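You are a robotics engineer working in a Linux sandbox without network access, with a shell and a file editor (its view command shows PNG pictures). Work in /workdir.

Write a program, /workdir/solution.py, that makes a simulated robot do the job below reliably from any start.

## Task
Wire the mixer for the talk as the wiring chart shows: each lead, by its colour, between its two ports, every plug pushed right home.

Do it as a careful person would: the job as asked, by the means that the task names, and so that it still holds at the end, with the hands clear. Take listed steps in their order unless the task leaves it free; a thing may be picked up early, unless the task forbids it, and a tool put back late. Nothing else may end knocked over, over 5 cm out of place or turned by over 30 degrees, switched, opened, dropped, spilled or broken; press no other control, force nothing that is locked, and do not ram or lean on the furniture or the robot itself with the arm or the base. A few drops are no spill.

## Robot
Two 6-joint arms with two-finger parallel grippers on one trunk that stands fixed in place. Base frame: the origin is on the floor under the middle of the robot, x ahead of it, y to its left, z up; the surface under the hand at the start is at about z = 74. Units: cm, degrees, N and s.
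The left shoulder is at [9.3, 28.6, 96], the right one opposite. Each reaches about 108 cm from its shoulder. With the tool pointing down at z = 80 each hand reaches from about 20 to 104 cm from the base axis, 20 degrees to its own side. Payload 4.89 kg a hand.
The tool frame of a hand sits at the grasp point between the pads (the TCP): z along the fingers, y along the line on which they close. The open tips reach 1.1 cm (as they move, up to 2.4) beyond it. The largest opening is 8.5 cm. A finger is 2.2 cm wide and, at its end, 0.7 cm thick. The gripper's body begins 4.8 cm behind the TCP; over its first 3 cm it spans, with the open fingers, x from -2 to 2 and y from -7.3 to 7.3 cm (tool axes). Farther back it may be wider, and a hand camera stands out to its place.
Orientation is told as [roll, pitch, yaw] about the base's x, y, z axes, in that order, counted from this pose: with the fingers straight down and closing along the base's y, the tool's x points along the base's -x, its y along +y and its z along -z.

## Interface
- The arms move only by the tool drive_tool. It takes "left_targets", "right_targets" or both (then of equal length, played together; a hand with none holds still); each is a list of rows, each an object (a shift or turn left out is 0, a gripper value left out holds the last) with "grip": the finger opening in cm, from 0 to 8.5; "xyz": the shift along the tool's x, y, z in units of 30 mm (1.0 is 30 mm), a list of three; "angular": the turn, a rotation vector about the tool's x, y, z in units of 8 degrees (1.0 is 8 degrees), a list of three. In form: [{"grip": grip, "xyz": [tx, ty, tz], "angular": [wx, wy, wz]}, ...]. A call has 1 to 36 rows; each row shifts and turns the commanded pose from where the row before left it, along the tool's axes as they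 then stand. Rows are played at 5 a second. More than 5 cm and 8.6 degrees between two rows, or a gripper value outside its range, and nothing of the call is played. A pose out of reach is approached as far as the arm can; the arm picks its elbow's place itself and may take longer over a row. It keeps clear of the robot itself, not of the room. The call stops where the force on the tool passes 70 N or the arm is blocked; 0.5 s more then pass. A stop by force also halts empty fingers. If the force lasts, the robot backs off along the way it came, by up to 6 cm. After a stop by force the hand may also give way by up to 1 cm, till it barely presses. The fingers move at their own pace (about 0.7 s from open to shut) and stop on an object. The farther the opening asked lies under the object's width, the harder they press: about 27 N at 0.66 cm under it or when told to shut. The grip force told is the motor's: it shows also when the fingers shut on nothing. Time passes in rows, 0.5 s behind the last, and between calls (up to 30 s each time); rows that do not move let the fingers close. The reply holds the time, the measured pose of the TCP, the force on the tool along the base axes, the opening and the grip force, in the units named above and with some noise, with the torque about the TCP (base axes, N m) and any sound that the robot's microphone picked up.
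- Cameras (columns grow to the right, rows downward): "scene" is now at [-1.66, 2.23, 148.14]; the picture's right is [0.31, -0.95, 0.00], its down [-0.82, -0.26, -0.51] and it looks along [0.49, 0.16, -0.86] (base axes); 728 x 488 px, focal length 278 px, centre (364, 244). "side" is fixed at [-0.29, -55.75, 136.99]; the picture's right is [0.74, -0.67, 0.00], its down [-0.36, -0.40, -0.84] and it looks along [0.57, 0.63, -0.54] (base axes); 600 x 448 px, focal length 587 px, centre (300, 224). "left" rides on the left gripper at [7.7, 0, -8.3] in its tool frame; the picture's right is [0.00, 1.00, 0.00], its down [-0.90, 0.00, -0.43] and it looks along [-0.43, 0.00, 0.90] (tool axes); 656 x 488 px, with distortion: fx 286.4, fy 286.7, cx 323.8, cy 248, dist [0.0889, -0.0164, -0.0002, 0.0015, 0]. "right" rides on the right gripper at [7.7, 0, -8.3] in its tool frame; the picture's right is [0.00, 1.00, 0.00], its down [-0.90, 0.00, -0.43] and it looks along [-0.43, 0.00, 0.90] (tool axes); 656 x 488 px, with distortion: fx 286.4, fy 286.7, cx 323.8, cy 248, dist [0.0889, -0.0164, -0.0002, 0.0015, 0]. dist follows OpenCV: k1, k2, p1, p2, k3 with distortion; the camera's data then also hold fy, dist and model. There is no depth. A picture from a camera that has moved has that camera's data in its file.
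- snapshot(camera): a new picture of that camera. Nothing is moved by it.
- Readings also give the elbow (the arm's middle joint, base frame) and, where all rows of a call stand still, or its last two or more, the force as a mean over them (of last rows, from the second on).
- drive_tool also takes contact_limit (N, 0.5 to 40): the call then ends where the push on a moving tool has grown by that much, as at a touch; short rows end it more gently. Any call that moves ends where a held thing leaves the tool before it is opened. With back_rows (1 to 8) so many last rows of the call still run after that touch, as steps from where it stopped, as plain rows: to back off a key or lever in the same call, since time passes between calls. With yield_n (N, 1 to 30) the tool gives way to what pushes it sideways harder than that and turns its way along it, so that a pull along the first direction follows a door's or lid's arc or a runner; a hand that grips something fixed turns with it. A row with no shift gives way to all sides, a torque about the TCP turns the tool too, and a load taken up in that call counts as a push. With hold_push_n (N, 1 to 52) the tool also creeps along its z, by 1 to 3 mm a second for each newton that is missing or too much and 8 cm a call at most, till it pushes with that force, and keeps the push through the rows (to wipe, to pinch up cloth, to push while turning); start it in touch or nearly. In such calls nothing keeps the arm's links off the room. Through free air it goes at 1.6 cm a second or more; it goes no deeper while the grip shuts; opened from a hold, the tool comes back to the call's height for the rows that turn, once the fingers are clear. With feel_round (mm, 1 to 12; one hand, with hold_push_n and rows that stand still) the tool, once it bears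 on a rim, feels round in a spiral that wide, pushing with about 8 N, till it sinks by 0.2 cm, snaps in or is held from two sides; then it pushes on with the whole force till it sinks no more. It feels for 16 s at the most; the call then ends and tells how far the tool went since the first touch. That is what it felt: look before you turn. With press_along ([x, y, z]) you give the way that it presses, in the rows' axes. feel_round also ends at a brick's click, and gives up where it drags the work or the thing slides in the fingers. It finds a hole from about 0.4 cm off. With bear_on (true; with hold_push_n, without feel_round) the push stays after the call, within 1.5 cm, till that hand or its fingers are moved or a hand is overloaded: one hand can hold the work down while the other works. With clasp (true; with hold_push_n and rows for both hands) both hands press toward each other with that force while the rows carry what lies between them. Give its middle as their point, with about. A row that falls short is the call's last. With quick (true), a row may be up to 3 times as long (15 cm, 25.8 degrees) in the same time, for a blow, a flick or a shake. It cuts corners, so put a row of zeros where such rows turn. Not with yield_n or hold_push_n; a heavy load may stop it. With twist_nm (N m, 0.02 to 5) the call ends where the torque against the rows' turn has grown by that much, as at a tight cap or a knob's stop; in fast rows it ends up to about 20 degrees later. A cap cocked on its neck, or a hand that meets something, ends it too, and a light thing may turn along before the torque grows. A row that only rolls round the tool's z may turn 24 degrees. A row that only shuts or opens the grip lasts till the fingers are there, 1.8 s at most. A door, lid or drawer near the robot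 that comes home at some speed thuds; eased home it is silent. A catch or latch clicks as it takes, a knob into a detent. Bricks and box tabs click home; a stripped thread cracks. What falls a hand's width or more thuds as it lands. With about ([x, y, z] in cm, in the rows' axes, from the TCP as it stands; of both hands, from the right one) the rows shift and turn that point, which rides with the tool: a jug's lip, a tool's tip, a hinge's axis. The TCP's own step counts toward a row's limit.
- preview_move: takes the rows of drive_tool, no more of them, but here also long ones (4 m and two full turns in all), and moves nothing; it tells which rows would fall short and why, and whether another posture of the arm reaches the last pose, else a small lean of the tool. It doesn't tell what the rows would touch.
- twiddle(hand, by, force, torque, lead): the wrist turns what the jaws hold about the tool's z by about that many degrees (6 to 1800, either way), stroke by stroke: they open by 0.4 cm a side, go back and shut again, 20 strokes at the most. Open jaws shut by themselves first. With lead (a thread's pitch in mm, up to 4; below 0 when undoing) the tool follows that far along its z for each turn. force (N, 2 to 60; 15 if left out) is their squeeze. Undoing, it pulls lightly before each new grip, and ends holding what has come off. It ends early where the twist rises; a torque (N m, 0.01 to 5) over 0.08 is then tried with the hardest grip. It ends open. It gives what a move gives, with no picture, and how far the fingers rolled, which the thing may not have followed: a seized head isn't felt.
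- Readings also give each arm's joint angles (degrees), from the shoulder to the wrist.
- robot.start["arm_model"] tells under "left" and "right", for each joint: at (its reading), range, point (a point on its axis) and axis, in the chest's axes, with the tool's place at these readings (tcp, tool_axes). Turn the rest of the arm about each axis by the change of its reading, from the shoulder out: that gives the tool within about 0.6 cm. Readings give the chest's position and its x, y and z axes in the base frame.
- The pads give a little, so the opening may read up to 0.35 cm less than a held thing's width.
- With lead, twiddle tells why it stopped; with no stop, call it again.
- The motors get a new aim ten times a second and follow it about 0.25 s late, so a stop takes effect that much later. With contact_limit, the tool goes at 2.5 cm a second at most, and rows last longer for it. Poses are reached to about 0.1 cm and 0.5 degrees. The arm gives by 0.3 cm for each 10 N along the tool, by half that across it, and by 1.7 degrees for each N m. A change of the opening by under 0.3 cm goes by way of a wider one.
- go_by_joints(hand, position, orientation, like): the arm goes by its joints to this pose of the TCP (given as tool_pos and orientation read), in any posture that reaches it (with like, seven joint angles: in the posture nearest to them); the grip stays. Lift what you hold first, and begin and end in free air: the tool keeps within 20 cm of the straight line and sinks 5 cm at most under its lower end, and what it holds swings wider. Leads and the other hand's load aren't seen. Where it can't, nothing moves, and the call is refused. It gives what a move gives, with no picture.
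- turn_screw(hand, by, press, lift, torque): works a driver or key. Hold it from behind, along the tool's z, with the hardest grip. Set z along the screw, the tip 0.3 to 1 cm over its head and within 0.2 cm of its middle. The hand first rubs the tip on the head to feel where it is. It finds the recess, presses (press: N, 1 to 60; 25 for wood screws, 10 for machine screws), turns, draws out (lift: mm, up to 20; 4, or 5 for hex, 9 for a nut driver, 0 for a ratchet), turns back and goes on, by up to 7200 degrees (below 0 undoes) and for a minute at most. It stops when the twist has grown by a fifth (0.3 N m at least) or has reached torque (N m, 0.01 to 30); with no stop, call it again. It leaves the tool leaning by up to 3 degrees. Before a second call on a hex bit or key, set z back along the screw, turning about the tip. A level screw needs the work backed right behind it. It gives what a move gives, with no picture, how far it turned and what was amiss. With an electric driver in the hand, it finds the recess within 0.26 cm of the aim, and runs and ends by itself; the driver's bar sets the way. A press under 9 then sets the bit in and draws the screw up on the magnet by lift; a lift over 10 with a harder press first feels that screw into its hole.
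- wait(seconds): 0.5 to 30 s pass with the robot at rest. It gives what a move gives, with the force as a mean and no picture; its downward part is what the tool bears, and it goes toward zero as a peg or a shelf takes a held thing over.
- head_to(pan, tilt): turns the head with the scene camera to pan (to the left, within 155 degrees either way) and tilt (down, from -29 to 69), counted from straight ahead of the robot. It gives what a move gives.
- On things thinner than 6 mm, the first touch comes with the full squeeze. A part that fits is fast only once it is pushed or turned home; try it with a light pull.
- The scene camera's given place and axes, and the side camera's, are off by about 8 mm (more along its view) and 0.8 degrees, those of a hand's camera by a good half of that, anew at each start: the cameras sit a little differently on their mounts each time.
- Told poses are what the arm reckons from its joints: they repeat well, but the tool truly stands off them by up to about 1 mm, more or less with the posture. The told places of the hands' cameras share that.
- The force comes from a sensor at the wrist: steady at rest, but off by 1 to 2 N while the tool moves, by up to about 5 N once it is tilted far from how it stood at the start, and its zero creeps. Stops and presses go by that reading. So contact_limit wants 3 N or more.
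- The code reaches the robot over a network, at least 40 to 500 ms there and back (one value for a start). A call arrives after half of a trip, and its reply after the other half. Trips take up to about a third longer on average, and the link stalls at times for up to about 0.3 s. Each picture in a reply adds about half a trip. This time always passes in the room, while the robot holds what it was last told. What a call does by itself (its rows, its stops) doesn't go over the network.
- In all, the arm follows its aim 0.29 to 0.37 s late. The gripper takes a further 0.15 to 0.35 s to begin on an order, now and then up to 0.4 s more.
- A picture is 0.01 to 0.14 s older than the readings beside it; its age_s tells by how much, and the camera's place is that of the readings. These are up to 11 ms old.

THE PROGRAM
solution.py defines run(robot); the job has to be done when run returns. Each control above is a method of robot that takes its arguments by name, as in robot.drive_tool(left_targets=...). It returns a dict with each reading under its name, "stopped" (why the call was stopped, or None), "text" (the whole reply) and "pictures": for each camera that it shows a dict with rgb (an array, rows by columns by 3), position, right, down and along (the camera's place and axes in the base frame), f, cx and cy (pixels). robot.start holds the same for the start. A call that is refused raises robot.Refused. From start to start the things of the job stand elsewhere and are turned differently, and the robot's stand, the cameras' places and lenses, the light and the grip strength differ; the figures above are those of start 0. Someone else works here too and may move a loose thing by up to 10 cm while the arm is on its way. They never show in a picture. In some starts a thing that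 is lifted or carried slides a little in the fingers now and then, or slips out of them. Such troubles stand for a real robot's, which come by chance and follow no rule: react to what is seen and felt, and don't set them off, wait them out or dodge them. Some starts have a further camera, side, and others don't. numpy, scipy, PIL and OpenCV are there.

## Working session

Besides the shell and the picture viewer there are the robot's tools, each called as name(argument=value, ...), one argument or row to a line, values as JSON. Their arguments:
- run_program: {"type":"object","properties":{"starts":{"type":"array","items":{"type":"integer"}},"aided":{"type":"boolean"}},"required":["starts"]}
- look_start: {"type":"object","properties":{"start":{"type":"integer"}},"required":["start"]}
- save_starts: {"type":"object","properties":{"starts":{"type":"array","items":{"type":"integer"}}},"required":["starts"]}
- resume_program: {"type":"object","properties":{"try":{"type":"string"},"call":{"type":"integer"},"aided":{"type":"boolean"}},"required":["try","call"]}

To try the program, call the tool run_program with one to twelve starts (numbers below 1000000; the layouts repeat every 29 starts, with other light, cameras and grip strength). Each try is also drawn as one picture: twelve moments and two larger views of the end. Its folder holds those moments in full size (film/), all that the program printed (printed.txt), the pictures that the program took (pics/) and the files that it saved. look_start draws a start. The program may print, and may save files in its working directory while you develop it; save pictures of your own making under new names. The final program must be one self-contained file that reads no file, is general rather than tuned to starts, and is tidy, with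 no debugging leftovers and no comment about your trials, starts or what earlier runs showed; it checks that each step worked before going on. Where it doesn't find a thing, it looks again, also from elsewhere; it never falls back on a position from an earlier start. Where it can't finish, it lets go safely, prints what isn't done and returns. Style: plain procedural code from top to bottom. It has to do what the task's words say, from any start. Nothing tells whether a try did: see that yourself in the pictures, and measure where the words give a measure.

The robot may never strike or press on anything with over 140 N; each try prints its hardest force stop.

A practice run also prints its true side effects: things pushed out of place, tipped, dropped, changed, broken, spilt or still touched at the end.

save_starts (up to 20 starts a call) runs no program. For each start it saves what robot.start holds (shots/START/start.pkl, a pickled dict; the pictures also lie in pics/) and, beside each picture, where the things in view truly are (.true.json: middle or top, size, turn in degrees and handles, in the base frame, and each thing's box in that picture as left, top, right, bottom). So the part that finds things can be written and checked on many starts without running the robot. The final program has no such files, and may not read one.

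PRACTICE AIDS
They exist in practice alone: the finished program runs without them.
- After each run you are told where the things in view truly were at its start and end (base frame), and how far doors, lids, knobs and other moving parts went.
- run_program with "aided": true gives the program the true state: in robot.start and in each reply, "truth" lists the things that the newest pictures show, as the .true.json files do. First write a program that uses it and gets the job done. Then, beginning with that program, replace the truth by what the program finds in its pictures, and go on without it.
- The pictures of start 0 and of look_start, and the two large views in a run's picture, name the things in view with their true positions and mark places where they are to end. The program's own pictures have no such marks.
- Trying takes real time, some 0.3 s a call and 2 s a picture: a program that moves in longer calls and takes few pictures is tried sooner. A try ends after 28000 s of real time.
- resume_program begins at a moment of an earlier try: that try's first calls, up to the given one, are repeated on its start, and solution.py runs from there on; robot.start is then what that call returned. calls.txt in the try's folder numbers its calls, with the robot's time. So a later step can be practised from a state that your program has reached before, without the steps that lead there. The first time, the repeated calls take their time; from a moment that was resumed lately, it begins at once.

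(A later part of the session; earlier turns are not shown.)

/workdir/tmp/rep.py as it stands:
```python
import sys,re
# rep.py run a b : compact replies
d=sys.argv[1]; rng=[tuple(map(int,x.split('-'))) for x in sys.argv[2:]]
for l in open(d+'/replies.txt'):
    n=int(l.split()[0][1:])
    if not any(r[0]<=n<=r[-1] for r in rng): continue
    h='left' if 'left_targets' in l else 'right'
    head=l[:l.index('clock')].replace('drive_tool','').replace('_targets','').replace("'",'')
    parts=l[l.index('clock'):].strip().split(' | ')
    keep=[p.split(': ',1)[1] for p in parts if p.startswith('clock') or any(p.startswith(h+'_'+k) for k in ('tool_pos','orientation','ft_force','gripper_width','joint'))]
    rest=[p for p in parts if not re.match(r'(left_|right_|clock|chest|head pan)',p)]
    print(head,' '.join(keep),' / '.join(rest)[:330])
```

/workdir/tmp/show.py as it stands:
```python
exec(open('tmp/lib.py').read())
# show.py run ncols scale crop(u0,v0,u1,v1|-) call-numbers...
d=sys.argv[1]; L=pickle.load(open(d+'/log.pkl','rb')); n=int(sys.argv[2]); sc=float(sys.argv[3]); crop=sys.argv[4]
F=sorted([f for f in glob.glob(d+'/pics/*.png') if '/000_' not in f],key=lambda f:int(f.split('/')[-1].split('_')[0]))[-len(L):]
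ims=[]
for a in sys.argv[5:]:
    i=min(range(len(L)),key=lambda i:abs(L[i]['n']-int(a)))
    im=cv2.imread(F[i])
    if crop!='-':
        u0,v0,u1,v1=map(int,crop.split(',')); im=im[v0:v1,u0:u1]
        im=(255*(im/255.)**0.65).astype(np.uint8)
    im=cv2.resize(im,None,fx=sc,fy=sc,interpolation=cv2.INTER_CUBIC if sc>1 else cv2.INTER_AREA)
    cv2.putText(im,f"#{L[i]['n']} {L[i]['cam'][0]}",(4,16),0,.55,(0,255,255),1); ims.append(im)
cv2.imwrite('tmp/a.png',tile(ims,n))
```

run_program(
  starts=[90,91,92,93],
  aided=true,
)

```text
start 90: the program ran to its end; ended at 1272 s after 789 calls; force stops 0; side effects: none; picture: runs/013_start90/film.png
truly, at the start (base frame, cm): yellow lead middle [49.8, 14.6, 74.3]; yellow plug middle [50.2, 41.0, 74.6], turned 175.0 degrees; yellow plug middle [49.3, -11.7, 74.6], turned 7.0 degrees; red lead middle [36.9, 11.2, 74.3]; red plug middle [34.5, 38.5, 74.7], turned -138.0 degrees; red plug middle [38.4, -16.2, 74.7], turned -141.0 degrees; blue lead middle [55.3, 3.0, 74.3]; blue plug middle [55.2, 30.4, 74.7], turned -157.0 degrees; blue plug middle [55.2, -24.4, 74.7], turned -6.0 degrees; green lead middle [40.0, -6.6, 74.3]; green plug middle [42.1, 20.8, 74.7], turned -176.0 degrees; green plug middle [37.9, -33.9, 74.7], turned -179.0 degrees; white lead middle [46.7, 3.5, 74.3]; white plug middle [47.9, 30.0, 74.6], turned -179.0 degrees; white plug middle [45.2, -23.1, 74.6], turned -176.0 degrees; headphone amplifier middle [65.5, -15.6, 78.5], turned -83.0 degrees
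truly, at the end (base frame, cm): yellow lead middle [46.7, 25.5, 76.1]; yellow plug middle [59.1, 41.7, 78.3], turned 49.0 degrees; yellow plug middle [57.8, 12.9, 78.3], turned 95.0 degrees; red lead middle [44.2, 20.2, 75.9]; red plug middle [57.0, 32.6, 78.3], turned -33.0 degrees; red plug middle [59.0, 8.3, 78.3], turned -168.0 degrees; blue lead middle [45.7, 11.8, 75.8]; blue plug middle [60.4, 22.0, 78.3], turned 6.0 degrees; blue plug middle [59.0, 3.8, 78.3], turned 160.0 degrees; green lead middle [45.1, -9.3, 75.9]; green plug middle [59.1, -0.6, 78.3], turned -119.0 degrees; green plug middle [59.9, -16.4, 78.3], turned -120.0 degrees; white lead middle [45.7, -18.6, 76.0]; white plug middle [58.3, -5.2, 78.3], turned -90.0 degrees; white plug middle [58.6, -31.0, 78.3], turned -113.0 degrees; label middle [49.8, -75.0, 81.5], turned -90.0 degrees
yellow lead: the yellow plug did not go home
yellow lead: the yellow plug did not go home
green lead: the green lead is caught
green lead: the fingers came down on something at the green plug
seated 10

start 91: the program ran to its end; ended at 1498 s after 779 calls; force stops 1, the hardest at 80 N; side effects: td mixer tipped; td mixer was pushed out of place; picture: runs/013_start91/film.png
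truly, at the start (base frame, cm): yellow lead middle [42.0, -7.7, 74.3]; yellow plug middle [42.4, 18.6, 74.6], turned 175.0 degrees; yellow plug middle [41.5, -34.1, 74.6], turned 7.0 degrees; red lead middle [25.2, -14.8, 74.3]; red plug middle [25.0, 12.6, 74.7], turned -146.0 degrees; red plug middle [25.3, -42.2, 74.7], turned -72.0 degrees; blue lead middle [47.2, -5.3, 74.3]; blue plug middle [47.0, 22.1, 74.7], turned -158.0 degrees; blue plug middle [47.3, -32.7, 74.7], turned -5.0 degrees; green lead middle [35.5, -19.9, 74.3]; green plug middle [33.6, 7.4, 74.7], turned -165.0 degrees; green plug middle [37.2, -47.3, 74.7], turned -168.0 degrees; white lead middle [33.0, -6.4, 74.3]; white plug middle [31.6, 20.2, 74.6], turned -174.0 degrees; white plug middle [34.3, -32.9, 74.6], turned -171.0 degrees; guest microphone middle [54.1, 11.4, 84.6], turned -83.0 degrees
truly, at the end (base frame, cm): yellow lead middle [31.5, -5.9, 75.3]; yellow plug middle [37.9, 15.2, 78.2], turned 86.0 degrees; yellow plug middle [25.3, -11.6, 74.6], turned 97.0 degrees; red lead middle [30.9, 8.3, 81.5]; red plug middle [41.2, 3.5, 78.3], turned 152.0 degrees; red plug middle [37.9, 11.4, 77.0], turned 103.0 degrees; blue lead middle [36.1, -4.3, 80.0]; blue plug middle [49.9, 5.6, 78.3], turned 100.0 degrees; blue plug middle [42.8, -6.3, 84.6], turned 72.0 degrees; green lead middle [34.4, -11.5, 80.6]; green plug middle [34.0, -12.7, 77.7], turned 107.0 degrees; green plug middle [49.2, -25.5, 78.3], turned 8.0 degrees; white lead middle [43.4, -23.7, 80.7]; white plug middle [51.8, -7.4, 85.4], turned -98.0 degrees; white plug middle [48.9, -42.1, 78.3], turned 123.0 degrees; label middle [39.8, -85.0, 81.5], turned -90.0 degrees
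blue lead: the fingers did not shut on the blue lead alone
green lead: the green lead is caught
green lead: the green lead is caught
green lead: the green plug is not where it was seen
green lead: the fingers came down on something at the green plug
green lead: the fingers came down on something at the green plug
green lead: the fingers came down on something at the green plug
seated 9

start 92: the program ran to its end; ended at 1208 s after 582 calls; force stops 0; side effects: none; picture: runs/013_start92/film.png
truly, at the start (base frame, cm): yellow lead middle [40.2, 19.7, 74.3]; yellow plug middle [39.1, 46.0, 74.6], turned 155.0 degrees; yellow plug middle [38.3, -6.4, 74.6], turned -12.0 degrees; red lead middle [27.4, 6.2, 74.3]; red plug middle [28.8, 33.5, 74.7], turned -154.0 degrees; red plug middle [26.0, -21.2, 74.7], turned -115.0 degrees; blue lead middle [46.1, 12.7, 74.3]; blue plug middle [46.1, 40.1, 74.7], turned -159.0 degrees; blue plug middle [46.0, -14.7, 74.7], turned -5.0 degrees; green lead middle [35.7, -3.6, 74.3]; green plug middle [29.9, 23.2, 74.7], turned -157.0 degrees; green plug middle [41.4, -30.4, 74.7], turned -157.0 degrees; white lead middle [42.8, 5.2, 74.3]; white plug middle [43.2, 31.8, 74.6], turned -177.0 degrees; white plug middle [42.2, -21.4, 74.6], turned 178.0 degrees; wiring chart middle [74.3, -5.8, 87.3], turned -90.0 degrees
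truly, at the end (base frame, cm): yellow lead middle [36.0, 30.3, 75.8]; yellow plug middle [48.2, 46.8, 78.3], turned 9.0 degrees; yellow plug middle [47.4, 16.5, 78.3], turned -131.0 degrees; red lead middle [27.8, 15.6, 75.2]; red plug middle [29.0, 34.0, 74.7], turned -36.0 degrees; red plug middle [48.6, 12.1, 78.3], turned 125.0 degrees; blue lead middle [38.7, 13.5, 75.2]; blue plug middle [45.3, 36.0, 74.7], turned -14.0 degrees; blue plug middle [48.8, 7.6, 78.3], turned 128.0 degrees; green lead middle [37.0, -0.2, 75.9]; green plug middle [49.0, 3.1, 78.3], turned -51.0 degrees; green plug middle [48.9, -12.7, 78.3], turned -144.0 degrees; white lead middle [35.5, -14.9, 75.9]; white plug middle [48.5, -1.5, 78.3], turned -86.0 degrees; white plug middle [48.2, -26.4, 78.3], turned -135.0 degrees; label middle [39.8, -70.0, 81.5], turned -90.0 degrees
blue lead: the right hand has no way to [45.0, 39.0, 86.0]
blue lead: the right hand has no way to [45.0, 39.0, 86.0]
blue lead: the right hand has no way to [45.0, 39.0, 86.0]
blue lead: the right hand has no way to [45.0, 39.0, 86.0]
blue lead: the right hand has no way to [45.0, 39.0, 86.0]
blue lead: the right hand has no way to [45.0, 39.0, 86.0]
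red lead: no hand reaches the port of the red plug
red lead: no hand reaches the port of the red plug
red lead: no hand reaches the port of the red plug
red lead: no hand reaches the port of the red plug
red lead: no hand reaches the port of the red plug
red lead: no hand reaches the port of the red plug
green lead: the fingers came down on something at the green plug
seated 8

start 93: the program ran to its end; ended at 920 s after 550 calls; force stops 0; side effects: none; picture: runs/013_start93/film.png
truly, at the start (base frame, cm): yellow lead middle [51.9, -9.0, 74.3]; yellow plug middle [52.9, 17.4, 74.6], turned 174.0 degrees; yellow plug middle [50.8, -35.4, 74.6], turned 5.0 degrees; red lead middle [35.6, -11.2, 74.3]; red plug middle [36.4, 16.2, 74.7], turned -148.0 degrees; red plug middle [34.8, -38.6, 74.7], turned -74.0 degrees; blue lead middle [55.2, -1.1, 74.3]; blue plug middle [56.2, 26.3, 74.7], turned -161.0 degrees; blue plug middle [54.0, -28.5, 74.7], turned -7.0 degrees; green lead middle [40.4, -6.1, 74.3]; green plug middle [40.4, 21.3, 74.7], turned -169.0 degrees; green plug middle [40.2, -33.5, 74.7], turned -172.0 degrees; white lead middle [48.2, -21.5, 74.3]; white plug middle [46.1, 5.0, 74.6], turned -172.0 degrees; white plug middle [50.3, -48.0, 74.6], turned -169.0 degrees; guest microphone middle [66.0, 12.0, 84.6], turned -90.0 degrees
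truly, at the end (base frame, cm): yellow lead middle [45.9, 17.0, 75.8]; yellow plug middle [57.6, 31.9, 78.3], turned 16.0 degrees; yellow plug middle [58.1, 2.8, 78.3], turned 102.0 degrees; red lead middle [45.7, 11.8, 75.9]; red plug middle [60.3, 23.0, 78.3], turned 31.0 degrees; red plug middle [58.6, -1.7, 78.3], turned -161.0 degrees; blue lead middle [45.1, 2.3, 75.7]; blue plug middle [60.4, 12.0, 78.3], turned 75.0 degrees; blue plug middle [58.1, -6.2, 78.3], turned 157.0 degrees; green lead middle [44.7, -18.1, 75.8]; green plug middle [57.5, -10.7, 78.3], turned 58.0 degrees; green plug middle [60.5, -26.9, 78.3], turned 178.0 degrees; white lead middle [43.8, -28.0, 76.2]; white plug middle [56.2, -15.1, 78.3], turned -97.0 degrees; white plug middle [57.1, -40.1, 78.3], turned 125.0 degrees; label middle [49.8, -85.0, 81.5], turned -90.0 degrees
seated 10
```

```bash
cd /workdir; cut -c1-420 runs/013_start91/notes.txt | grep -v "inhand\|squeezed\| search \| port "
```

```text
[67s #29] calibrate right [0.01, -0.29, -0.03] [-0.13, 0.18, -0.11] z 78.3 n {'mixer': 40, 'yellow': 1, 'red': 3, 'blue': 6, 'green': 7, 'white': 3} res 0.09 0.25
[67s #29] {'mixer': ([49.22, -7.72], 2.4), 'yellow': ([45.68, 31.18], 20.0), 'red': ([51.03, 22.9], -0.5), 'blue': ([49.22, 10.59], 7.0), 'green': ([49.87, -26.88], -1.0), 'white': ([50.4, -42.27], 0.0)}
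[98s #46] calibrate left [0.21, -0.48, -0.49] [-0.39, 0.25, 0.21] z 78.21 n {'mixer': 36, 'yellow': 5, 'red': 5, 'blue': 8, 'green': 6, 'white': 1} res 0.09 0.3
[98s #46] {'mixer': ([49.19, -7.67], 2.3), 'yellow': ([45.32, 31.81], 22.0), 'red': ([51.07, 22.94], -0.5), 'blue': ([49.24, 10.65], 7.0), 'green': ([49.79, -26.81], -1.0), 'white': ([50.4, -42.27], 0.0)}
[120s #54] inspect blue [47.0, 21.09, 74.61] 90.0 1.1100000143051147 clean True 0.0
[120s #54] shift blue [47.0, 21.09, 74.61] 90.0 to [42.5, 24.09, 74.61] 90.0
[136s #61] pick blue left [46.6, 20.89, 76.74, 90.0, 0.0, -11.0] above -0.06 width 1.44 F [0.1, -0.4, 0.7] 13.9 hold [-0.26, 0.0, 2.11]
[155s #71] inspect blue [42.6, 24.3, 74.61] 88.5 1.159999966621399 clean True 0.0
[170s #78] pick blue left [42.59, 23.58, 76.65, 88.5, 15.0, 0.0] above -0.02 width 1.4 F [0.5, -0.7, 1.7] 14.4 hold [-0.14, 0.0, 2.12]
[201s #96] blue blue (0.0, 0.0) missed -3.44:-0(0,0)[-0.02,-0.03] -3.23:-0(-0,0)[-0.09,-0.04] -3.12:0(-0,1)[0.01,0.06] -2.90:-0(0,1)[0.03,-0.03] -2.70:-1(-1,1)[-0.02,0.05] -2.57:-0(-1,0) -2.42:2(1,2) -2.09:1(-1,2) -1.83:1(2,2) -1.73:7(1,2) -1.51:11(2,2)[-15] turned [0.2, -0.4, 0.0]
[215s #109] blue blue (0.0, 0.22) missed -3.43:-0(0,0)[0.10,-0.05] -3.27:0(0,0)[-0.05,0.04] -3.09:0(-0,0)[0.03,0.02] -2.92:0(0,0)[-0.04,0.01] -2.81:0(1,0)[0.04,-0.02] -2.58:1(-0,1) -2.48:0(0,-0) -2.15:1(1,1) -1.83:1(0,1) -1.75:7(3,2) -1.56:10(0,2) turned [0.1, -0.4, 0.0]
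[225s #118] blue blue (0.0, -0.22) missed -3.44:-0(0,0)[0.01,0.05] -3.31:0(0,-1)[0.07,0.04] -3.13:1(0,1)[0.00,0.05] -3.03:1(1,0)[-0.01,-0.07] -2.80:-0(-0,-0)[0.02,0.05] -2.67:3(0,-0)[-14] -2.66:7(-0,2) turned [-0.06, 0.2, -0.19]
[239s #131] blue blue (0.2, 0.1) missed -3.44:-0(0,0)[0.05,0.03] -3.26:-0(-1,1)[-0.03,0.01] -3.12:1(0,1)[0.06,-0.00] -2.94:1(-0,1)[-0.00,0.03] -2.75:0(-0,0)[-0.06,0.02] -2.61:0(0,0) -2.41:0(-0,1) -2.10:1(-1,0) -1.90:1(-2,1) -1.73:5(-2,3) -1.52:9(0,3) turned [0.03, 0.2, 0.38]
[266s #156] blue blue (-0.2, 0.1) home -3.48:-0(0,0)[0.04,0.01] -3.26:0(-1,-0)[-0.00,0.02] -3.08:-0(-0,-0)[-0.09,0.02] -2.95:0(-0,0)[0.01,-0.09] -2.75:0(-0,1)[0.04,0.01] -2.65:1(-0,0) -2.54:3(1,0) -2.51:7(3,2) -2.13:2(4,2) -1.80:2(4,1) -1.74:6(3,2) -1.50:11(4,2)[-13] -1.21:10(3,2)[-16] -1.03:9(1,2)[-17] -0.98:14(0,4)[-23] -0.85:14(0,3) -0.72:15(1,3)[-15] -0.36:10(1,4) -0.21:10(1,6)[-13] -0.04:10(0,7) 0.11:10(-0,6) 0.
[289s #169] inspect yellow [42.4, 18.54, 74.61] 90.0 1.1200000047683716 clean True 0.0
[305s #176] pick yellow left [42.4, 17.78, 76.65, 90.0, 15.0, 0.0] above 0.0 width 1.12 F [0.6, -0.3, 0.9] 14.9 hold [-0.2, 0.0, 2.31]
[340s #195] yellow yellow (0.0, 0.0) home -1.47:-0(0,0)[0.04,-0.04] -1.26:0(-0,0)[0.02,-0.03] -1.14:-0(-0,0)[-0.01,-0.02] -0.95:1(1,-1)[0.01,-0.01] -0.83:2(1,0)[0.03,-0.02] -0.71:4(0,0)[0.02,-0.00] -0.63:5(1,2) -0.53:7(-0,0) -0.47:9(-0,4) -0.39:12(0,5) -0.14 SNAP 9 turned [-0.03, -0.4, 0.1]
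[362s #208] inspect red [25.11, 11.58, 74.61] 90.0 1.2100000381469727 clean True 0.0
[377s #215] pick red left [25.11, 10.86, 76.65, 90.0, 15.0, 0.0] above -0.03 width 1.4 F [0.9, -0.4, 1.9] 15.1 hold [-0.18, 0.0, 2.14]
[423s #243] red red (0.0, 0.0) home -3.48:-0(0,0)[0.02,-0.04] -3.27:0(-0,-1)[0.02,0.06] -3.07:-0(-0,-0)[-0.03,-0.07] -2.96:-1(-0,-0)[-0.05,0.06] -2.71:-1(-0,-0)[0.04,0.05] -2.63:-0(1,1) -2.39:-0(0,-0) -2.13:0(1,0) -1.91:4(1,3)[-13] -1.67:3(1,3) -1.38:3(-0,1) -1.35:6(2,2) -1.25:8(-1,2) -1.14:12(-0,4)[-15] -1.09:13(-0,2)[-18] -0.80:10(-1,3) -0.57:10(1,4)[-14] -0.42:9(-1,4) -0.22:10(0,7) -0.16 SNAP 12 turned [0.38, 1.18
[443s #255] inspect yellow [38.6, -13.97, 74.61] -76.5 1.0199999809265137 clean False 0.7599999904632568
[443s #255] shift yellow [38.6, -13.97, 74.61] -76.5 to [40.47, -8.89, 74.61] -76.5
[459s #262] pick yellow right [38.91, -15.23, 76.45, -76.5, 0.0, 0.0] above -0.06 width 1.12 F [0.7, 0.0, 0.0] 12.0 hold [1.31, -0.0, 1.95]
[478s #272] inspect yellow [40.42, -8.95, 74.61] -78.0 1.1399999856948853 clean True 0.0
[492s #279] pick yellow right [40.26, -8.2, 76.65, -78.0, 15.0, 0.0] above -0.05 width 1.12 F [-0.3, -0.8, 3.5] 15.2 hold [-0.11, -0.0, 2.26]
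[528s #300] yellow mixer (0.0, 0.0) home -1.51:-0(0,0)[-0.03,0.01] -1.26:-0(-0,0)[0.04,0.01] -1.18:-0(-1,-0)[0.03,-0.02] -0.97:-1(-0,0)[-0.02,-0.01] -0.77:-0(1,-1)[0.02,-0.05] -0.64:1(1,-1) -0.52:4(-2,1) -0.47:5(1,1) -0.37:6(0,3) -0.32:7(-2,6) -0.30:10(1,6) -0.19:12(-1,6) 0.12 SNAP 11 turned [0.09, -0.44, -0.1]
[542s #309] inspect red [26.91, -15.72, 74.61] -97.5 1.2400000095367432 clean True 0.0
[556s #316] pick red right [27.0, -15.01, 76.65, -97.5, 15.0, 0.0] above -0.06 width 1.4 F [0.4, -0.1, 0.0] 11.8 hold [-0.24, -0.0, 2.15]
[602s #345] red mixer (0.0, 0.0) home -3.49:-0(0,0)[0.02,-0.00] -3.32:-1(0,0)[-0.04,-0.01] -3.12:0(0,0)[0.04,-0.02] -2.99:0(0,0)[0.00,-0.03] -2.79:0(-1,-0)[0.05,0.06] -2.61:1(-0,0) -2.48:1(1,-0) -2.10:-0(-1,-1) -1.88:1(0,1) -1.65:5(-1,1)[-13] -1.27:4(-1,2)[-17] -1.10:4(1,2)[-21] -1.07:6(1,1) -1.02:8(-2,4) -0.92:11(-1,4) -0.83:14(-1,5)[-13] -0.52:11(0,4) -0.43:12(-0,6) -0.25:12(0,6) -0.04:12(0,6) 0.07 SNAP 15 turned [
[616s #355] inspect blue [47.11, -18.31, 74.61] -37.5 1.2200000286102295 clean True 0.0
[616s #355] shift blue [47.11, -18.31, 74.61] -37.5 to [44.37, -21.89, 74.61] -37.5
[632s #362] pick blue right [45.47, -18.0, 76.88, -37.5, 0.0, 19.0] above -0.13 width 1.44 F [-0.6, -0.8, -0.5] 12.6 hold [-1.46, 0.0, 2.3]
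[635s #364] TROUBLE blue mixer the fingers did not shut on the blue lead alone
[644s #371] drag blue [43.92, -16.08, 74.61] 147.1999969482422 -4.05 [-9.45, 3.27, 0.0]
[662s #378] pick blue right [43.92, -16.08, 76.45, 147.2, 0.0, 0.0] above -0.03 width 0.29 F [0.2, -0.6, -0.4] 41.2 hold [0.06, 0.0, 2.28]
[682s #388] inspect blue [37.98, -14.95, 74.61] -25.5 1.2400000095367432 clean True 0.0
[697s #395] pick blue right [37.33, -14.64, 76.65, -25.5, 15.0, 0.0] above -0.05 width 1.4 F [-0.2, -0.3, 0.3] 11.1 hold [-0.21, -0.0, 2.13]
[738s #423] blue mixer (0.0, 0.0) home -3.47:-0(0,0)[0.06,-0.04] -3.27:-0(-0,-1)[-0.01,0.03] -3.08:1(-0,-1)[-0.06,0.03] -2.97:-0(-1,-0)[0.04,0.01] -2.75:0(-0,-0)[-0.01,-0.10] -2.64:0(-0,0) -2.40:1(-2,1) -2.11:1(-2,1) -1.81:2(0,-0) -1.58:3(-1,1) -1.27:3(-1,1) -1.18:3(1,0) -1.08:6(-1,3) -1.02:8(-1,4) -0.92:10(-0,4) -0.70:11(1,3)[-15] -0.55:9(-1,5) -0.27:10(0,6)[-15] -0.11:10(-0,6)[-16] 0.06 SNAP 11 turned [0.3, 0.8, -0
[757s #433] inspect green [37.16, -46.4, 74.61] -87.0 1.159999966621399 clean True 0.0
[772s #440] pick green right [37.12, -45.68, 76.65, -87.0, 15.0, 0.0] above -0.04 width 1.4 F [0.6, 0.1, 0.4] 14.5 hold [-0.15, -0.0, 2.1]
[819s #469] green green (0.0, 0.0) home -3.45:-0(0,0)[-0.07,-0.07] -3.31:0(-1,-0)[0.01,0.05] -3.10:-0(0,-0)[-0.02,0.05] -2.89:-0(0,-0)[0.05,-0.06] -2.77:-1(-0,-1)[0.01,0.04] -2.58:0(1,-1) -2.45:0(-0,-0)[-14] -2.14:1(-1,1) -1.86:1(0,2) -1.68:4(1,2) -1.35:3(-0,-0)[-13] -1.14:3(-1,2) -1.10:5(1,1)[-19] -0.97:9(-1,3) -0.93:12(-1,5)[-13] -0.74:11(-0,5) -0.54:11(-0,5) -0.35:10(0,5) -0.18:11(-1,7) -0.03:10(2,6)[13] 0.08 SNAP
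[843s #484] inspect white [34.37, -32.76, 74.61] -87.0 1.1699999570846558 clean True 0.0
[859s #491] pick white right [34.33, -32.0, 76.65, -87.0, 15.0, 0.0] above -0.03 width 1.12 F [0.3, -0.4, 0.9] 14.7 hold [-0.25, -0.0, 2.28]
[887s #494] drawn out [27.27, -68.9, 88.15, -89.87, 15.0, 0.1] None [27.1, -68.96, 88.16, -90.12, 14.8, 0.29]
[927s #515] white white (0.0, 0.0) home -1.76:-0(0,0)[-0.07,0.04] -1.65:-0(0,0)[0.04,0.03] -1.47:0(0,0)[0.01,-0.06] -1.25:0(0,-0)[-0.01,0.04] -1.15:-0(0,0)[-0.05,0.01] -0.97:1(-1,0) -0.86:3(0,3) -0.76:4(1,2) -0.62:3(1,3) -0.51:4(-2,3) -0.46:5(0,4) -0.39:7(1,6) -0.27:11(-1,7) -0.10:9(-1,6) 0.05 SNAP 10 turned [0.11, 0.2, -0.0]
[941s #524] inspect white [27.7, -19.53, 74.61] 99.0 0.949999988079071 clean False 0.14000000059604645
[941s #524] shift white [27.7, -19.53, 74.61] 99.0 to [32.15, -18.82, 74.61] 99.0
[956s #531] pick white right [27.73, -19.72, 76.45, 99.0, 0.0, 0.0] above 0.04 width 1.12 F [1.4, 0.3, 0.9] 11.5 hold [-0.15, 0.0, 2.04]
[975s #541] inspect white [32.31, -18.18, 74.61] 72.0 1.1399999856948853 clean True 0.0
[975s #541] shift white [32.31, -18.18, 74.61] 72.0 to [35.16, -19.11, 74.61] 72.0
[990s #548] pick white right [32.25, -18.37, 76.45, 72.0, 0.0, 0.0] above -0.05 width 1.12 F [1.2, -0.1, 0.6] 14.7 hold [-0.19, 0.0, 1.95]
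[1008s #558] inspect white [35.28, -19.06, 74.61] 55.5 1.1699999570846558 clean True 0.0
[1008s #558] shift white [35.28, -19.06, 74.61] 55.5 to [37.75, -20.76, 74.61] 55.5
[1024s #565] pick white right [35.17, -19.23, 76.45, 55.5, 0.0, 0.0] above -0.04 width 1.12 F [0.9, -0.2, 0.3] 11.8 hold [-0.1, 0.0, 1.96]
[1042s #575] inspect white [37.72, -20.62, 74.61] 43.5 1.2300000190734863 clean True 0.0
[1057s #582] pick white right [37.17, -21.15, 76.65, 43.5, 15.0, 0.0] above -0.02 width 1.12 F [0.5, -0.3, 0.1] 12.0 hold [-0.17, -0.0, 2.26]
[1093s #605] white mixer (0.0, 0.0) home -1.75:-0(0,0)[0.01,-0.03] -1.57:-1(0,1)[0.03,-0.05] -1.43:-0(-1,1)[0.06,-0.06] -1.24:0(-0,1)[-0.00,0.05] -1.06:-1(-0,1)[18] -1.02:0(1,0) -0.84:1(1,-0)[16] -0.70:4(1,1)[13] -0.45:2(1,0) -0.38:5(1,2) -0.33:6(1,4) -0.32:7(-2,4) -0.24:9(-2,7) -0.16:12(-1,8) 0.15 SNAP 10 turned [0.34, -1.4, -0.1]
[1112s #616] inspect green [33.6, 6.03, 74.61] 82.5 1.0399999618530273 clean False 0.009999999776482582
[1112s #616] shift green [33.6, 6.03, 74.61] 82.5 to [38.06, 5.44, 74.61] 82.5
[1126s #623] pick green right [33.58, 5.83, 76.45, 82.5, 0.0, 0.0] above -0.06 width 1.36 F [1.2, -0.5, 0.1] 11.1 hold [-0.22, 0.0, 1.76]
[1148s #634] inspect green [37.57, 5.77, 74.61] 85.5 1.2000000476837158 clean True 0.0
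[1162s #641] pick green right [37.52, 5.06, 76.65, 85.5, 15.0, 0.0] above -0.06 width 1.4 F [0.8, -0.2, 0.1] 11.1 hold [-0.1, 0.0, 2.07]
[1173s #645] stopped stopped in row 9 (right hand): the force on the tool changed by as much as was asked; the commanded pose now lies on the row's line, as far along as the tool got [39.26, -3.25, 85.7, 51.67, 14.9, -0.1] [-0.1, -0.7, 0.2]
[1173s #645] TROUBLE green mixer the green lead is caught
[1200s #658] inspect green [35.33, -0.94, 74.61] 40.5 1.1100000143051147 clean False 0.6299999952316284
[1200s #658] shift green [35.33, -0.94, 74.61] 40.5 to [30.46, 4.76, 74.61] 40.5
[1214s #665] pick green right [35.79, -0.55, 76.45, 40.5, 0.0, 0.0] above -0.05 width 1.4 F [0.3, -0.2, 0.4] 10.6 hold [0.58, 0.0, 1.68]
[1235s #675] inspect green [30.46, 4.83, 74.61] 52.5 1.1699999570846558 clean True 0.0
[1250s #682] pick green right [30.02, 4.25, 76.65, 52.5, 15.0, 0.0] above -0.04 width 1.4 F [0.5, -0.3, -0.2] 14.8 hold [-0.14, -0.0, 2.09]
[1280s #691] stopped stopped in row 7 (right hand): the force on the tool changed by as much as was asked; the commanded pose now lies on the row's line, as far along as the tool got [42.38, -18.84, 91.39, 2.27, 14.7, -0.48] [0.2, 0.4, -0.5]
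[1280s #691] TROUBLE green mixer the green lead is caught
[1284s #693] stopped stopped in row 4 (right hand): the force on the tool changed by as much as was asked; the commanded pose now lies on the row's line, as far along as the tool got [40.21, -19.42, 85.96, 2.07, 14.5, -0.1] [-0.4, 1.6, 0.9]
[1339s #717] TROUBLE green mixer the green plug is not where it was seen
[1371s #731] inspect green [33.67, -19.26, 74.61] 18.0 1.0399999618530273 clean False 2.009999990463257
[1371s #731] shift green [33.67, -19.26, 74.61] 18.0 to [39.34, -22.15, 74.61] 18.0
[1383s #734] above 3.08
[1383s #734] TROUBLE green mixer the fingers came down on something at the green plug
[1414s #750] drag green [40.66, -8.59, 74.61] 83.38999938964844 -11.21 [-3.65, 9.31, 0.0]
[1421s #753] above 10.32
[1421s #753] TROUBLE green mixer the fingers came down on something at the green plug
[1477s #772] inspect green [34.15, -12.46, 74.61] -28.5 0.7300000190734863 clean False 2.190000057220459
[1477s #772] shift green [34.15, -12.46, 74.61] -28.5 to [31.29, -17.74, 74.61] -28.5
[1489s #775] above 5.7
[1489s #775] TROUBLE green mixer the fingers came down on something at the green plug
```

View /workdir/runs/013_start91/film.png

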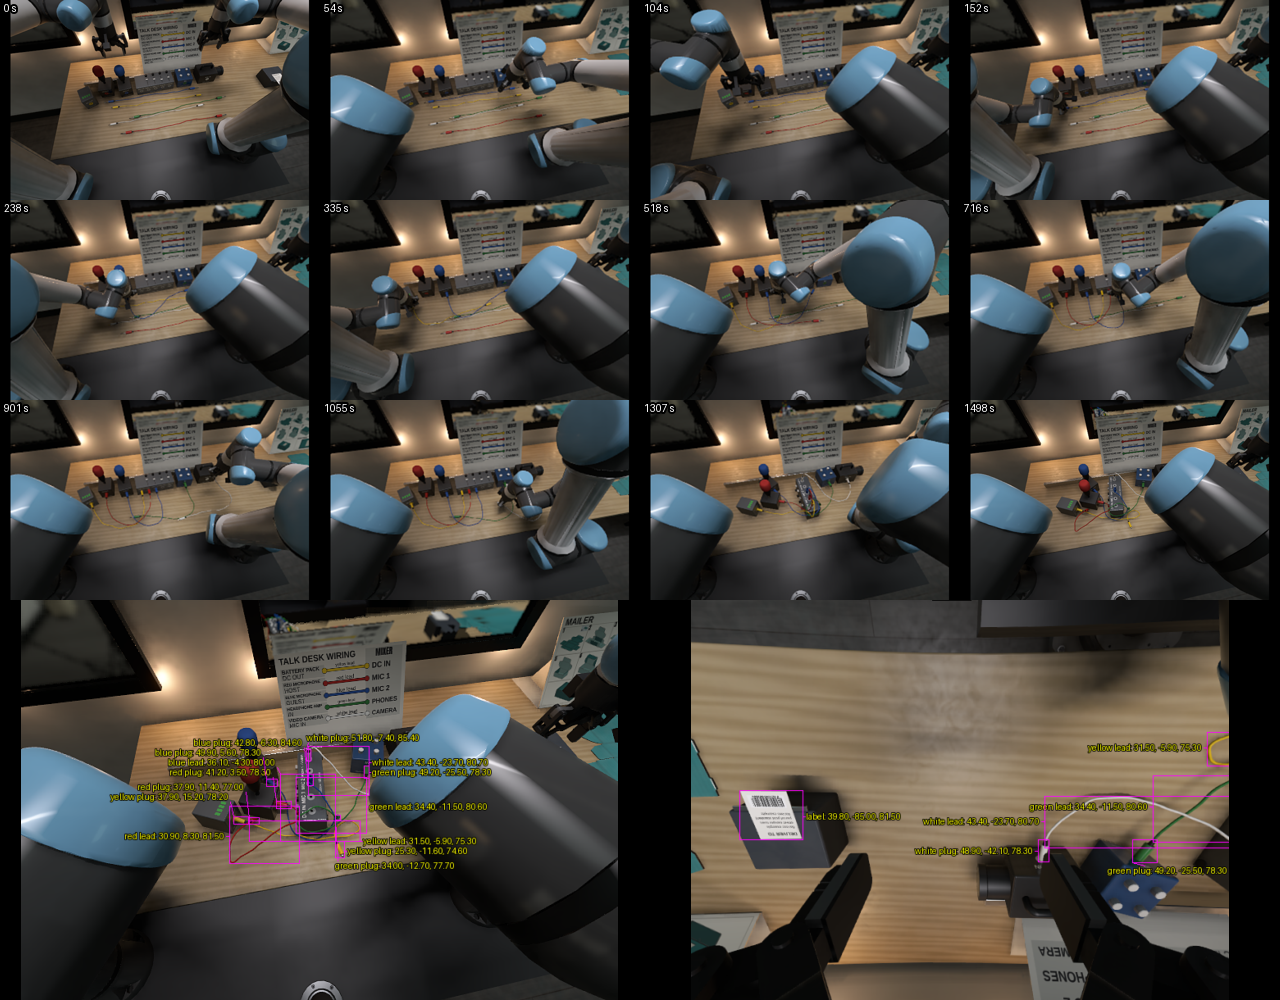

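```bash
cd /workdir && python3 tmp/rep.py runs/013_start91 642-648 683-712 | cut -c1-330; python3 tmp/show.py runs/013_start91 3 0.65 - 616 634 646 658 675 692 700 703 706
```

```text
#642  {right: 2, contact_limit: 5.0}  1163.8 [37.6, 5.15, 77.11] [-0.1, -14.6, 85.4] [1.2, -0.6, 0.0] 1.4 [37.8, 29.3, 0.0, 121.6, 160.9, 79.3, -46.6] right joints allow a turn about the tool's z of: [220.0, -120.0]
#643  {right: 2}  1165.3 [37.6, 5.15, 77.11] [-0.1, -14.6, 85.4] [1.0, -1.0, 0.0] 1.4 [37.8, 29.3, 0.0, 121.6, 160.9, 79.3, -46.6] right joints allow a turn about the tool's z of: [220.0, -120.0]
#644  {right: 8, contact_limit: 5.0}  1167.7 [37.25, 1.34, 77.09] [-0.1, -14.6, 85.4] [0.9, 0.5, -0.5] 1.4 [34.4, 26.7, 0.0, 126.9, 162.9, 78.7, -50.0] right joints allow a turn about the tool's z of: [220.0, -120.0]
#645  {right: 15, contact_limit: 5.0}  1173.4 [39.26, -3.25, 85.7] [-0.1, -14.9, 51.7] [-0.1, -0.7, 0.2] 1.4 [31.7, 12.2, 0.0, 129.8, 156.0, 85.0, -19.4] right joints allow a turn about the tool's z of: [190.0, -150.0] / stopped in row 9 (right hand): the force on the tool changed by as much as was asked; the commanded pose now 
#647  {right: 5, contact_limit: 5.0}  1178.0 [34.62, -1.56, 79.66] [0.0, -14.7, 50.9] [2.1, 0.5, 0.4] 1.4 [37.3, 20.1, 0.0, 134.2, 168.5, 86.6, -13.2] right joints allow a turn about the tool's z of: [180.0, -160.0]
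#648  {right: 3, contact_limit: 5.0}  1179.7 [34.56, -1.61, 78.26] [-0.2, -14.4, 51.9] [1.1, -0.6, -0.1] 1.4 [37.3, 22.3, 0.0, 134.4, 170.8, 86.6, -14.1] right joints allow a turn about the tool's z of: [190.0, -160.0]
#683  {right: 2, contact_limit: 5.0}  1251.8 [30.02, 4.32, 77.11] [-0.2, -15.0, 52.7] [0.7, -0.1, -0.4] 1.4 [47.1, 26.7, 0.0, 130.4, 172.0, 88.8, -5.3] right joints allow a turn about the tool's z of: [180.0, -170.0]
#684  {right: 2}  1253.5 [30.02, 4.32, 77.1] [-0.2, -15.0, 52.7] [0.7, -0.4, -0.3] 1.4 [47.1, 26.7, 0.0, 130.4, 172.0, 88.8, -5.3] right joints allow a turn about the tool's z of: [180.0, -170.0]
#685  {right: 14, contact_limit: 5.0}  1264.8 [42.27, -10.38, 91.29] [-0.2, -14.8, 2.8] [-0.5, 0.1, -0.5] 1.4 [28.3, 3.2, 0.0, 128.5, 145.0, 96.5, 24.7] right joints allow a turn about the tool's z of: [150.0, -200.0]
#687  {right: 3, contact_limit: 5.0}  1268.0 [42.34, -14.74, 91.37] [-0.1, -15.2, 2.7] [-0.7, 0.7, -0.1] 1.4 [22.6, -1.0, 0.0, 133.0, 146.4, 95.2, 19.2] right joints allow a turn about the tool's z of: [150.0, -190.0]
#689  {right: 5, contact_limit: 5.0}  1273.0 [42.03, -5.82, 91.25] [-0.2, -15.2, 2.8] [0.5, -0.7, -0.3] 1.4 [33.8, 7.3, 0.0, 123.9, 144.2, 97.9, 30.1] right joints allow a turn about the tool's z of: [140.0, -200.0]
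#691  {right: 7, contact_limit: 5.0}  1280.0 [42.38, -18.84, 91.39] [-0.5, -14.7, 2.4] [0.2, 0.4, -0.5] 1.4 [16.8, -4.6, 0.0, 136.1, 145.7, 94.1, 14.0] right joints allow a turn about the tool's z of: [160.0, -180.0] / stopped in row 7 (right hand): the force on the tool changed by as much as was asked; the commanded pose now li
#693  {right: 8, contact_limit: 5.0}  1284.2 [40.21, -19.42, 85.96] [-0.1, -14.5, 2.1] [-0.4, 1.6, 0.9] 1.4 [16.6, 0.5, 0.0, 143.1, 157.6, 93.7, 14.1] right joints allow a turn about the tool's z of: [160.0, -180.0] / stopped in row 4 (right hand): the force on the tool changed by as much as was asked; the commanded pose now lie
#694  {right: 16, contact_limit: 5.0}  1285.8 [40.25, -19.54, 85.23] [0.0, -14.4, 2.1] [0.5, -0.2, -0.2] 1.4 [16.3, 1.8, 0.0, 143.5, 159.3, 93.5, 13.8] right joints allow a turn about the tool's z of: [160.0, -180.0] / stopped in row 4 (right hand): the force on the tool changed by as much as was asked; the commanded pose now li
#695  {right: 1}  1286.8 [40.25, -19.54, 85.35] [-0.1, -14.9, 2.1] [0.1, -1.0, -0.2] 1.4 [16.5, 1.6, 0.0, 143.7, 159.8, 93.7, 13.9] right joints allow a turn about the tool's z of: [160.0, -180.0]
#696  {right: 2}  1288.5 [40.24, -19.54, 85.36] [0.0, -14.9, 2.1] [-0.2, -0.8, -0.5] 2.35 [16.5, 1.6, 0.0, 143.7, 159.8, 93.7, 13.9] right joints allow a turn about the tool's z of: [160.0, -180.0]
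#697  {right: 3}  1290.0 [40.24, -19.54, 91.3] [0.0, -14.9, 2.1] [-0.1, -0.2, -0.7] 2.35 [16.5, -8.1, 0.0, 139.4, 145.8, 93.7, 13.9] right joints allow a turn about the tool's z of: [160.0, -180.0]
#698  {right: 4}  1292.3 [35.28, -29.72, 102.04] [-0.1, 0.1, 0.3] [0.8, -0.3, -0.1] 8.52 [-2.1, -27.5, 0.0, 128.4, 100.8, 90.1, -2.4] right joints allow a turn about the tool's z of: [170.0, -170.0]
#700  {right: 10}  1298.8 [35.36, 14.27, 101.93] [-0.2, 0.0, -0.3] [0.9, -0.3, 0.5] 8.52 [50.3, 19.5, 0.0, 85.2, 104.5, 90.1, 50.6] right joints allow a turn about the tool's z of: [120.0, -220.0]
#702  {right: 5}  1301.8 [35.28, -7.8, 101.96] [0.2, 0.0, 0.2] [0.9, 0.4, 0.3] 8.52 [32.0, -5.9, 0.0, 113.9, 108.2, 89.8, 31.7] right joints allow a turn about the tool's z of: [140.0, -200.0]
#704  {right: 11}  1307.3 [35.28, -55.73, 102.08] [0.4, -0.1, 0.2] [1.1, 0.9, 0.7] 8.52 [-49.9, -26.5, 0.0, 127.9, 101.1, 89.6, -50.1] right joints allow a turn about the tool's z of: [220.0, -120.0]
#706  {right: 2}  1309.1 [30.03, -57.9, 105.03] [-0.3, -0.2, -0.3] [1.4, 0.3, -0.2] 8.52 [-61.2, -34.0, 0.0, 127.1, 93.4, 90.0, -61.0] right joints allow a turn about the tool's z of: [230.0, -110.0]
#707  {left: 5}  1311.1 [35.22, 37.26, 101.96] [0.4, 0.3, -0.1] [0.4, 0.8, 0.4] 8.52 [-17.3, -31.4, 0.0, 130.3, 98.8, 90.5, -17.4] left joints allow a turn about the tool's z of: [150.0, -190.0]
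#709  {left: 13}  1315.7 [41.34, 22.34, 102.16] [-0.2, 0.4, 90.1] [0.9, -0.1, -0.7] 8.52 [9.5, -13.1, 0.0, 119.5, 106.7, 89.6, 99.6] left joints allow a turn about the tool's z of: [270.0, -70.0]
#711  {left: 13}  1320.2 [29.97, 57.99, 104.97] [-0.2, 0.0, -0.2] [1.0, -0.1, -1.0] 8.52 [-61.6, -33.7, 0.0, 126.9, 93.0, 89.9, -61.8] left joints allow a turn about the tool's z of: [110.0, -230.0]
#712  {right: 13}  1323.8 [35.01, -5.39, 89.05] [-1.0, -0.6, -44.8] [0.7, -8.4, 13.2] 8.56 [35.4, 6.6, 0.0, 122.6, 128.4, 90.8, 80.1] right joints allow a turn about the tool's z of: [90.0, -250.0]
```

View /workdir/tmp/a.png

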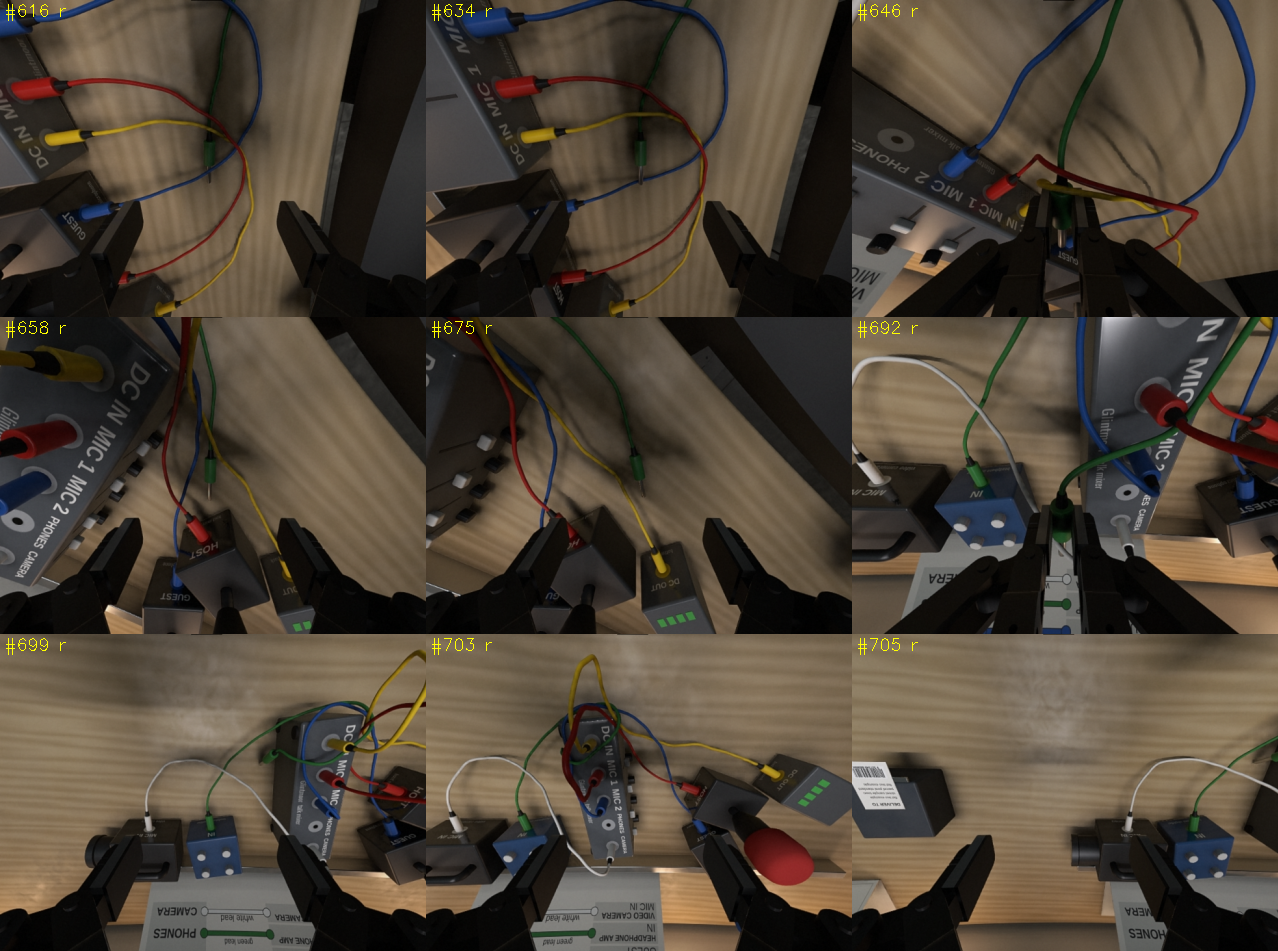

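```bash
cd /workdir && python3 tmp/rep.py runs/013_start91 645-657 | sed 's/right joints allow a turn about the tool.s z of: \[[^]]*\]//' | cut -c1-420; grep -n "#64[5-9]\|#65[0-7]" runs/013_start91/replies.txt | grep -o "heard[^|]*"; ls runs/013_start91/film | head -20; python3 tmp/show.py runs/013_start91 3 0.65 - 646 652 654 656 657 658
```

```text
#645  {right: 15, contact_limit: 5.0}  1173.4 [39.26, -3.25, 85.7] [-0.1, -14.9, 51.7] [-0.1, -0.7, 0.2] 1.4 [31.7, 12.2, 0.0, 129.8, 156.0, 85.0, -19.4]  / stopped in row 9 (right hand): the force on the tool changed by as much as was asked; the commanded pose now lies on the row's line, as far along as the tool got
#647  {right: 5, contact_limit: 5.0}  1178.0 [34.62, -1.56, 79.66] [0.0, -14.7, 50.9] [2.1, 0.5, 0.4] 1.4 [37.3, 20.1, 0.0, 134.2, 168.5, 86.6, -13.2] 
#648  {right: 3, contact_limit: 5.0}  1179.7 [34.56, -1.61, 78.26] [-0.2, -14.4, 51.9] [1.1, -0.6, -0.1] 1.4 [37.3, 22.3, 0.0, 134.4, 170.8, 86.6, -14.1] 
#649  {right: 17, contact_limit: 3.0}  1183.7 [34.69, -1.63, 76.68] [-0.1, -14.7, 51.5] [0.9, 0.0, 1.3] 1.4 [37.1, 25.3, 0.0, 134.7, 174.3, 86.4, -13.9]  / stopped in row 16 (right hand): the force on the tool changed by as much as was asked; the commanded pose now lies on the row's line, as far along as the tool got
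#650  {right: 1}  1184.8 [34.66, -1.66, 76.78] [-0.1, -14.8, 51.5] [1.4, 0.4, 0.2] 1.4 [37.1, 25.0, 0.0, 134.8, 174.2, 86.5, -14.0] 
#651  {right: 2}  1186.5 [34.67, -1.64, 76.78] [-0.1, -14.8, 51.5] [0.7, 0.3, 0.0] 2.33 [37.1, 25.0, 0.0, 134.8, 174.2, 86.5, -13.9] 
#652  {right: 3}  1187.9 [34.7, -1.66, 82.81] [-0.1, -14.8, 51.5] [0.8, -0.2, -0.9] 2.35 [37.1, 14.9, 0.0, 133.4, 162.7, 86.5, -13.9] 
#653  {right: 9}  1190.8 [35.24, -29.71, 102.06] [0.0, 0.0, -0.2] [0.9, -0.2, -0.6] 8.52 [-2.2, -27.7, 0.0, 128.5, 100.8, 90.0, -2.0] 
#655  {right: 10}  1195.4 [35.22, 14.3, 101.9] [-0.1, 0.1, 0.4] [0.8, -0.4, 0.2] 8.52 [50.3, 19.4, 0.0, 85.3, 104.6, 89.9, 49.9] 
#657  {right: 6}  1199.7 [34.25, -1.86, 88.51] [0.2, 0.2, 40.4] [1.4, 0.0, 0.4] 8.52 [38.9, 9.8, 0.0, 120.1, 129.6, 89.8, -1.5] 
00_0s.png
01_54s.png
02_104s.png
03_152s.png
04_238s.png
05_335s.png
06_518s.png
07_716s.png
08_901s.png
09_1055s.png
10_1307s.png
11_1498s.png
```

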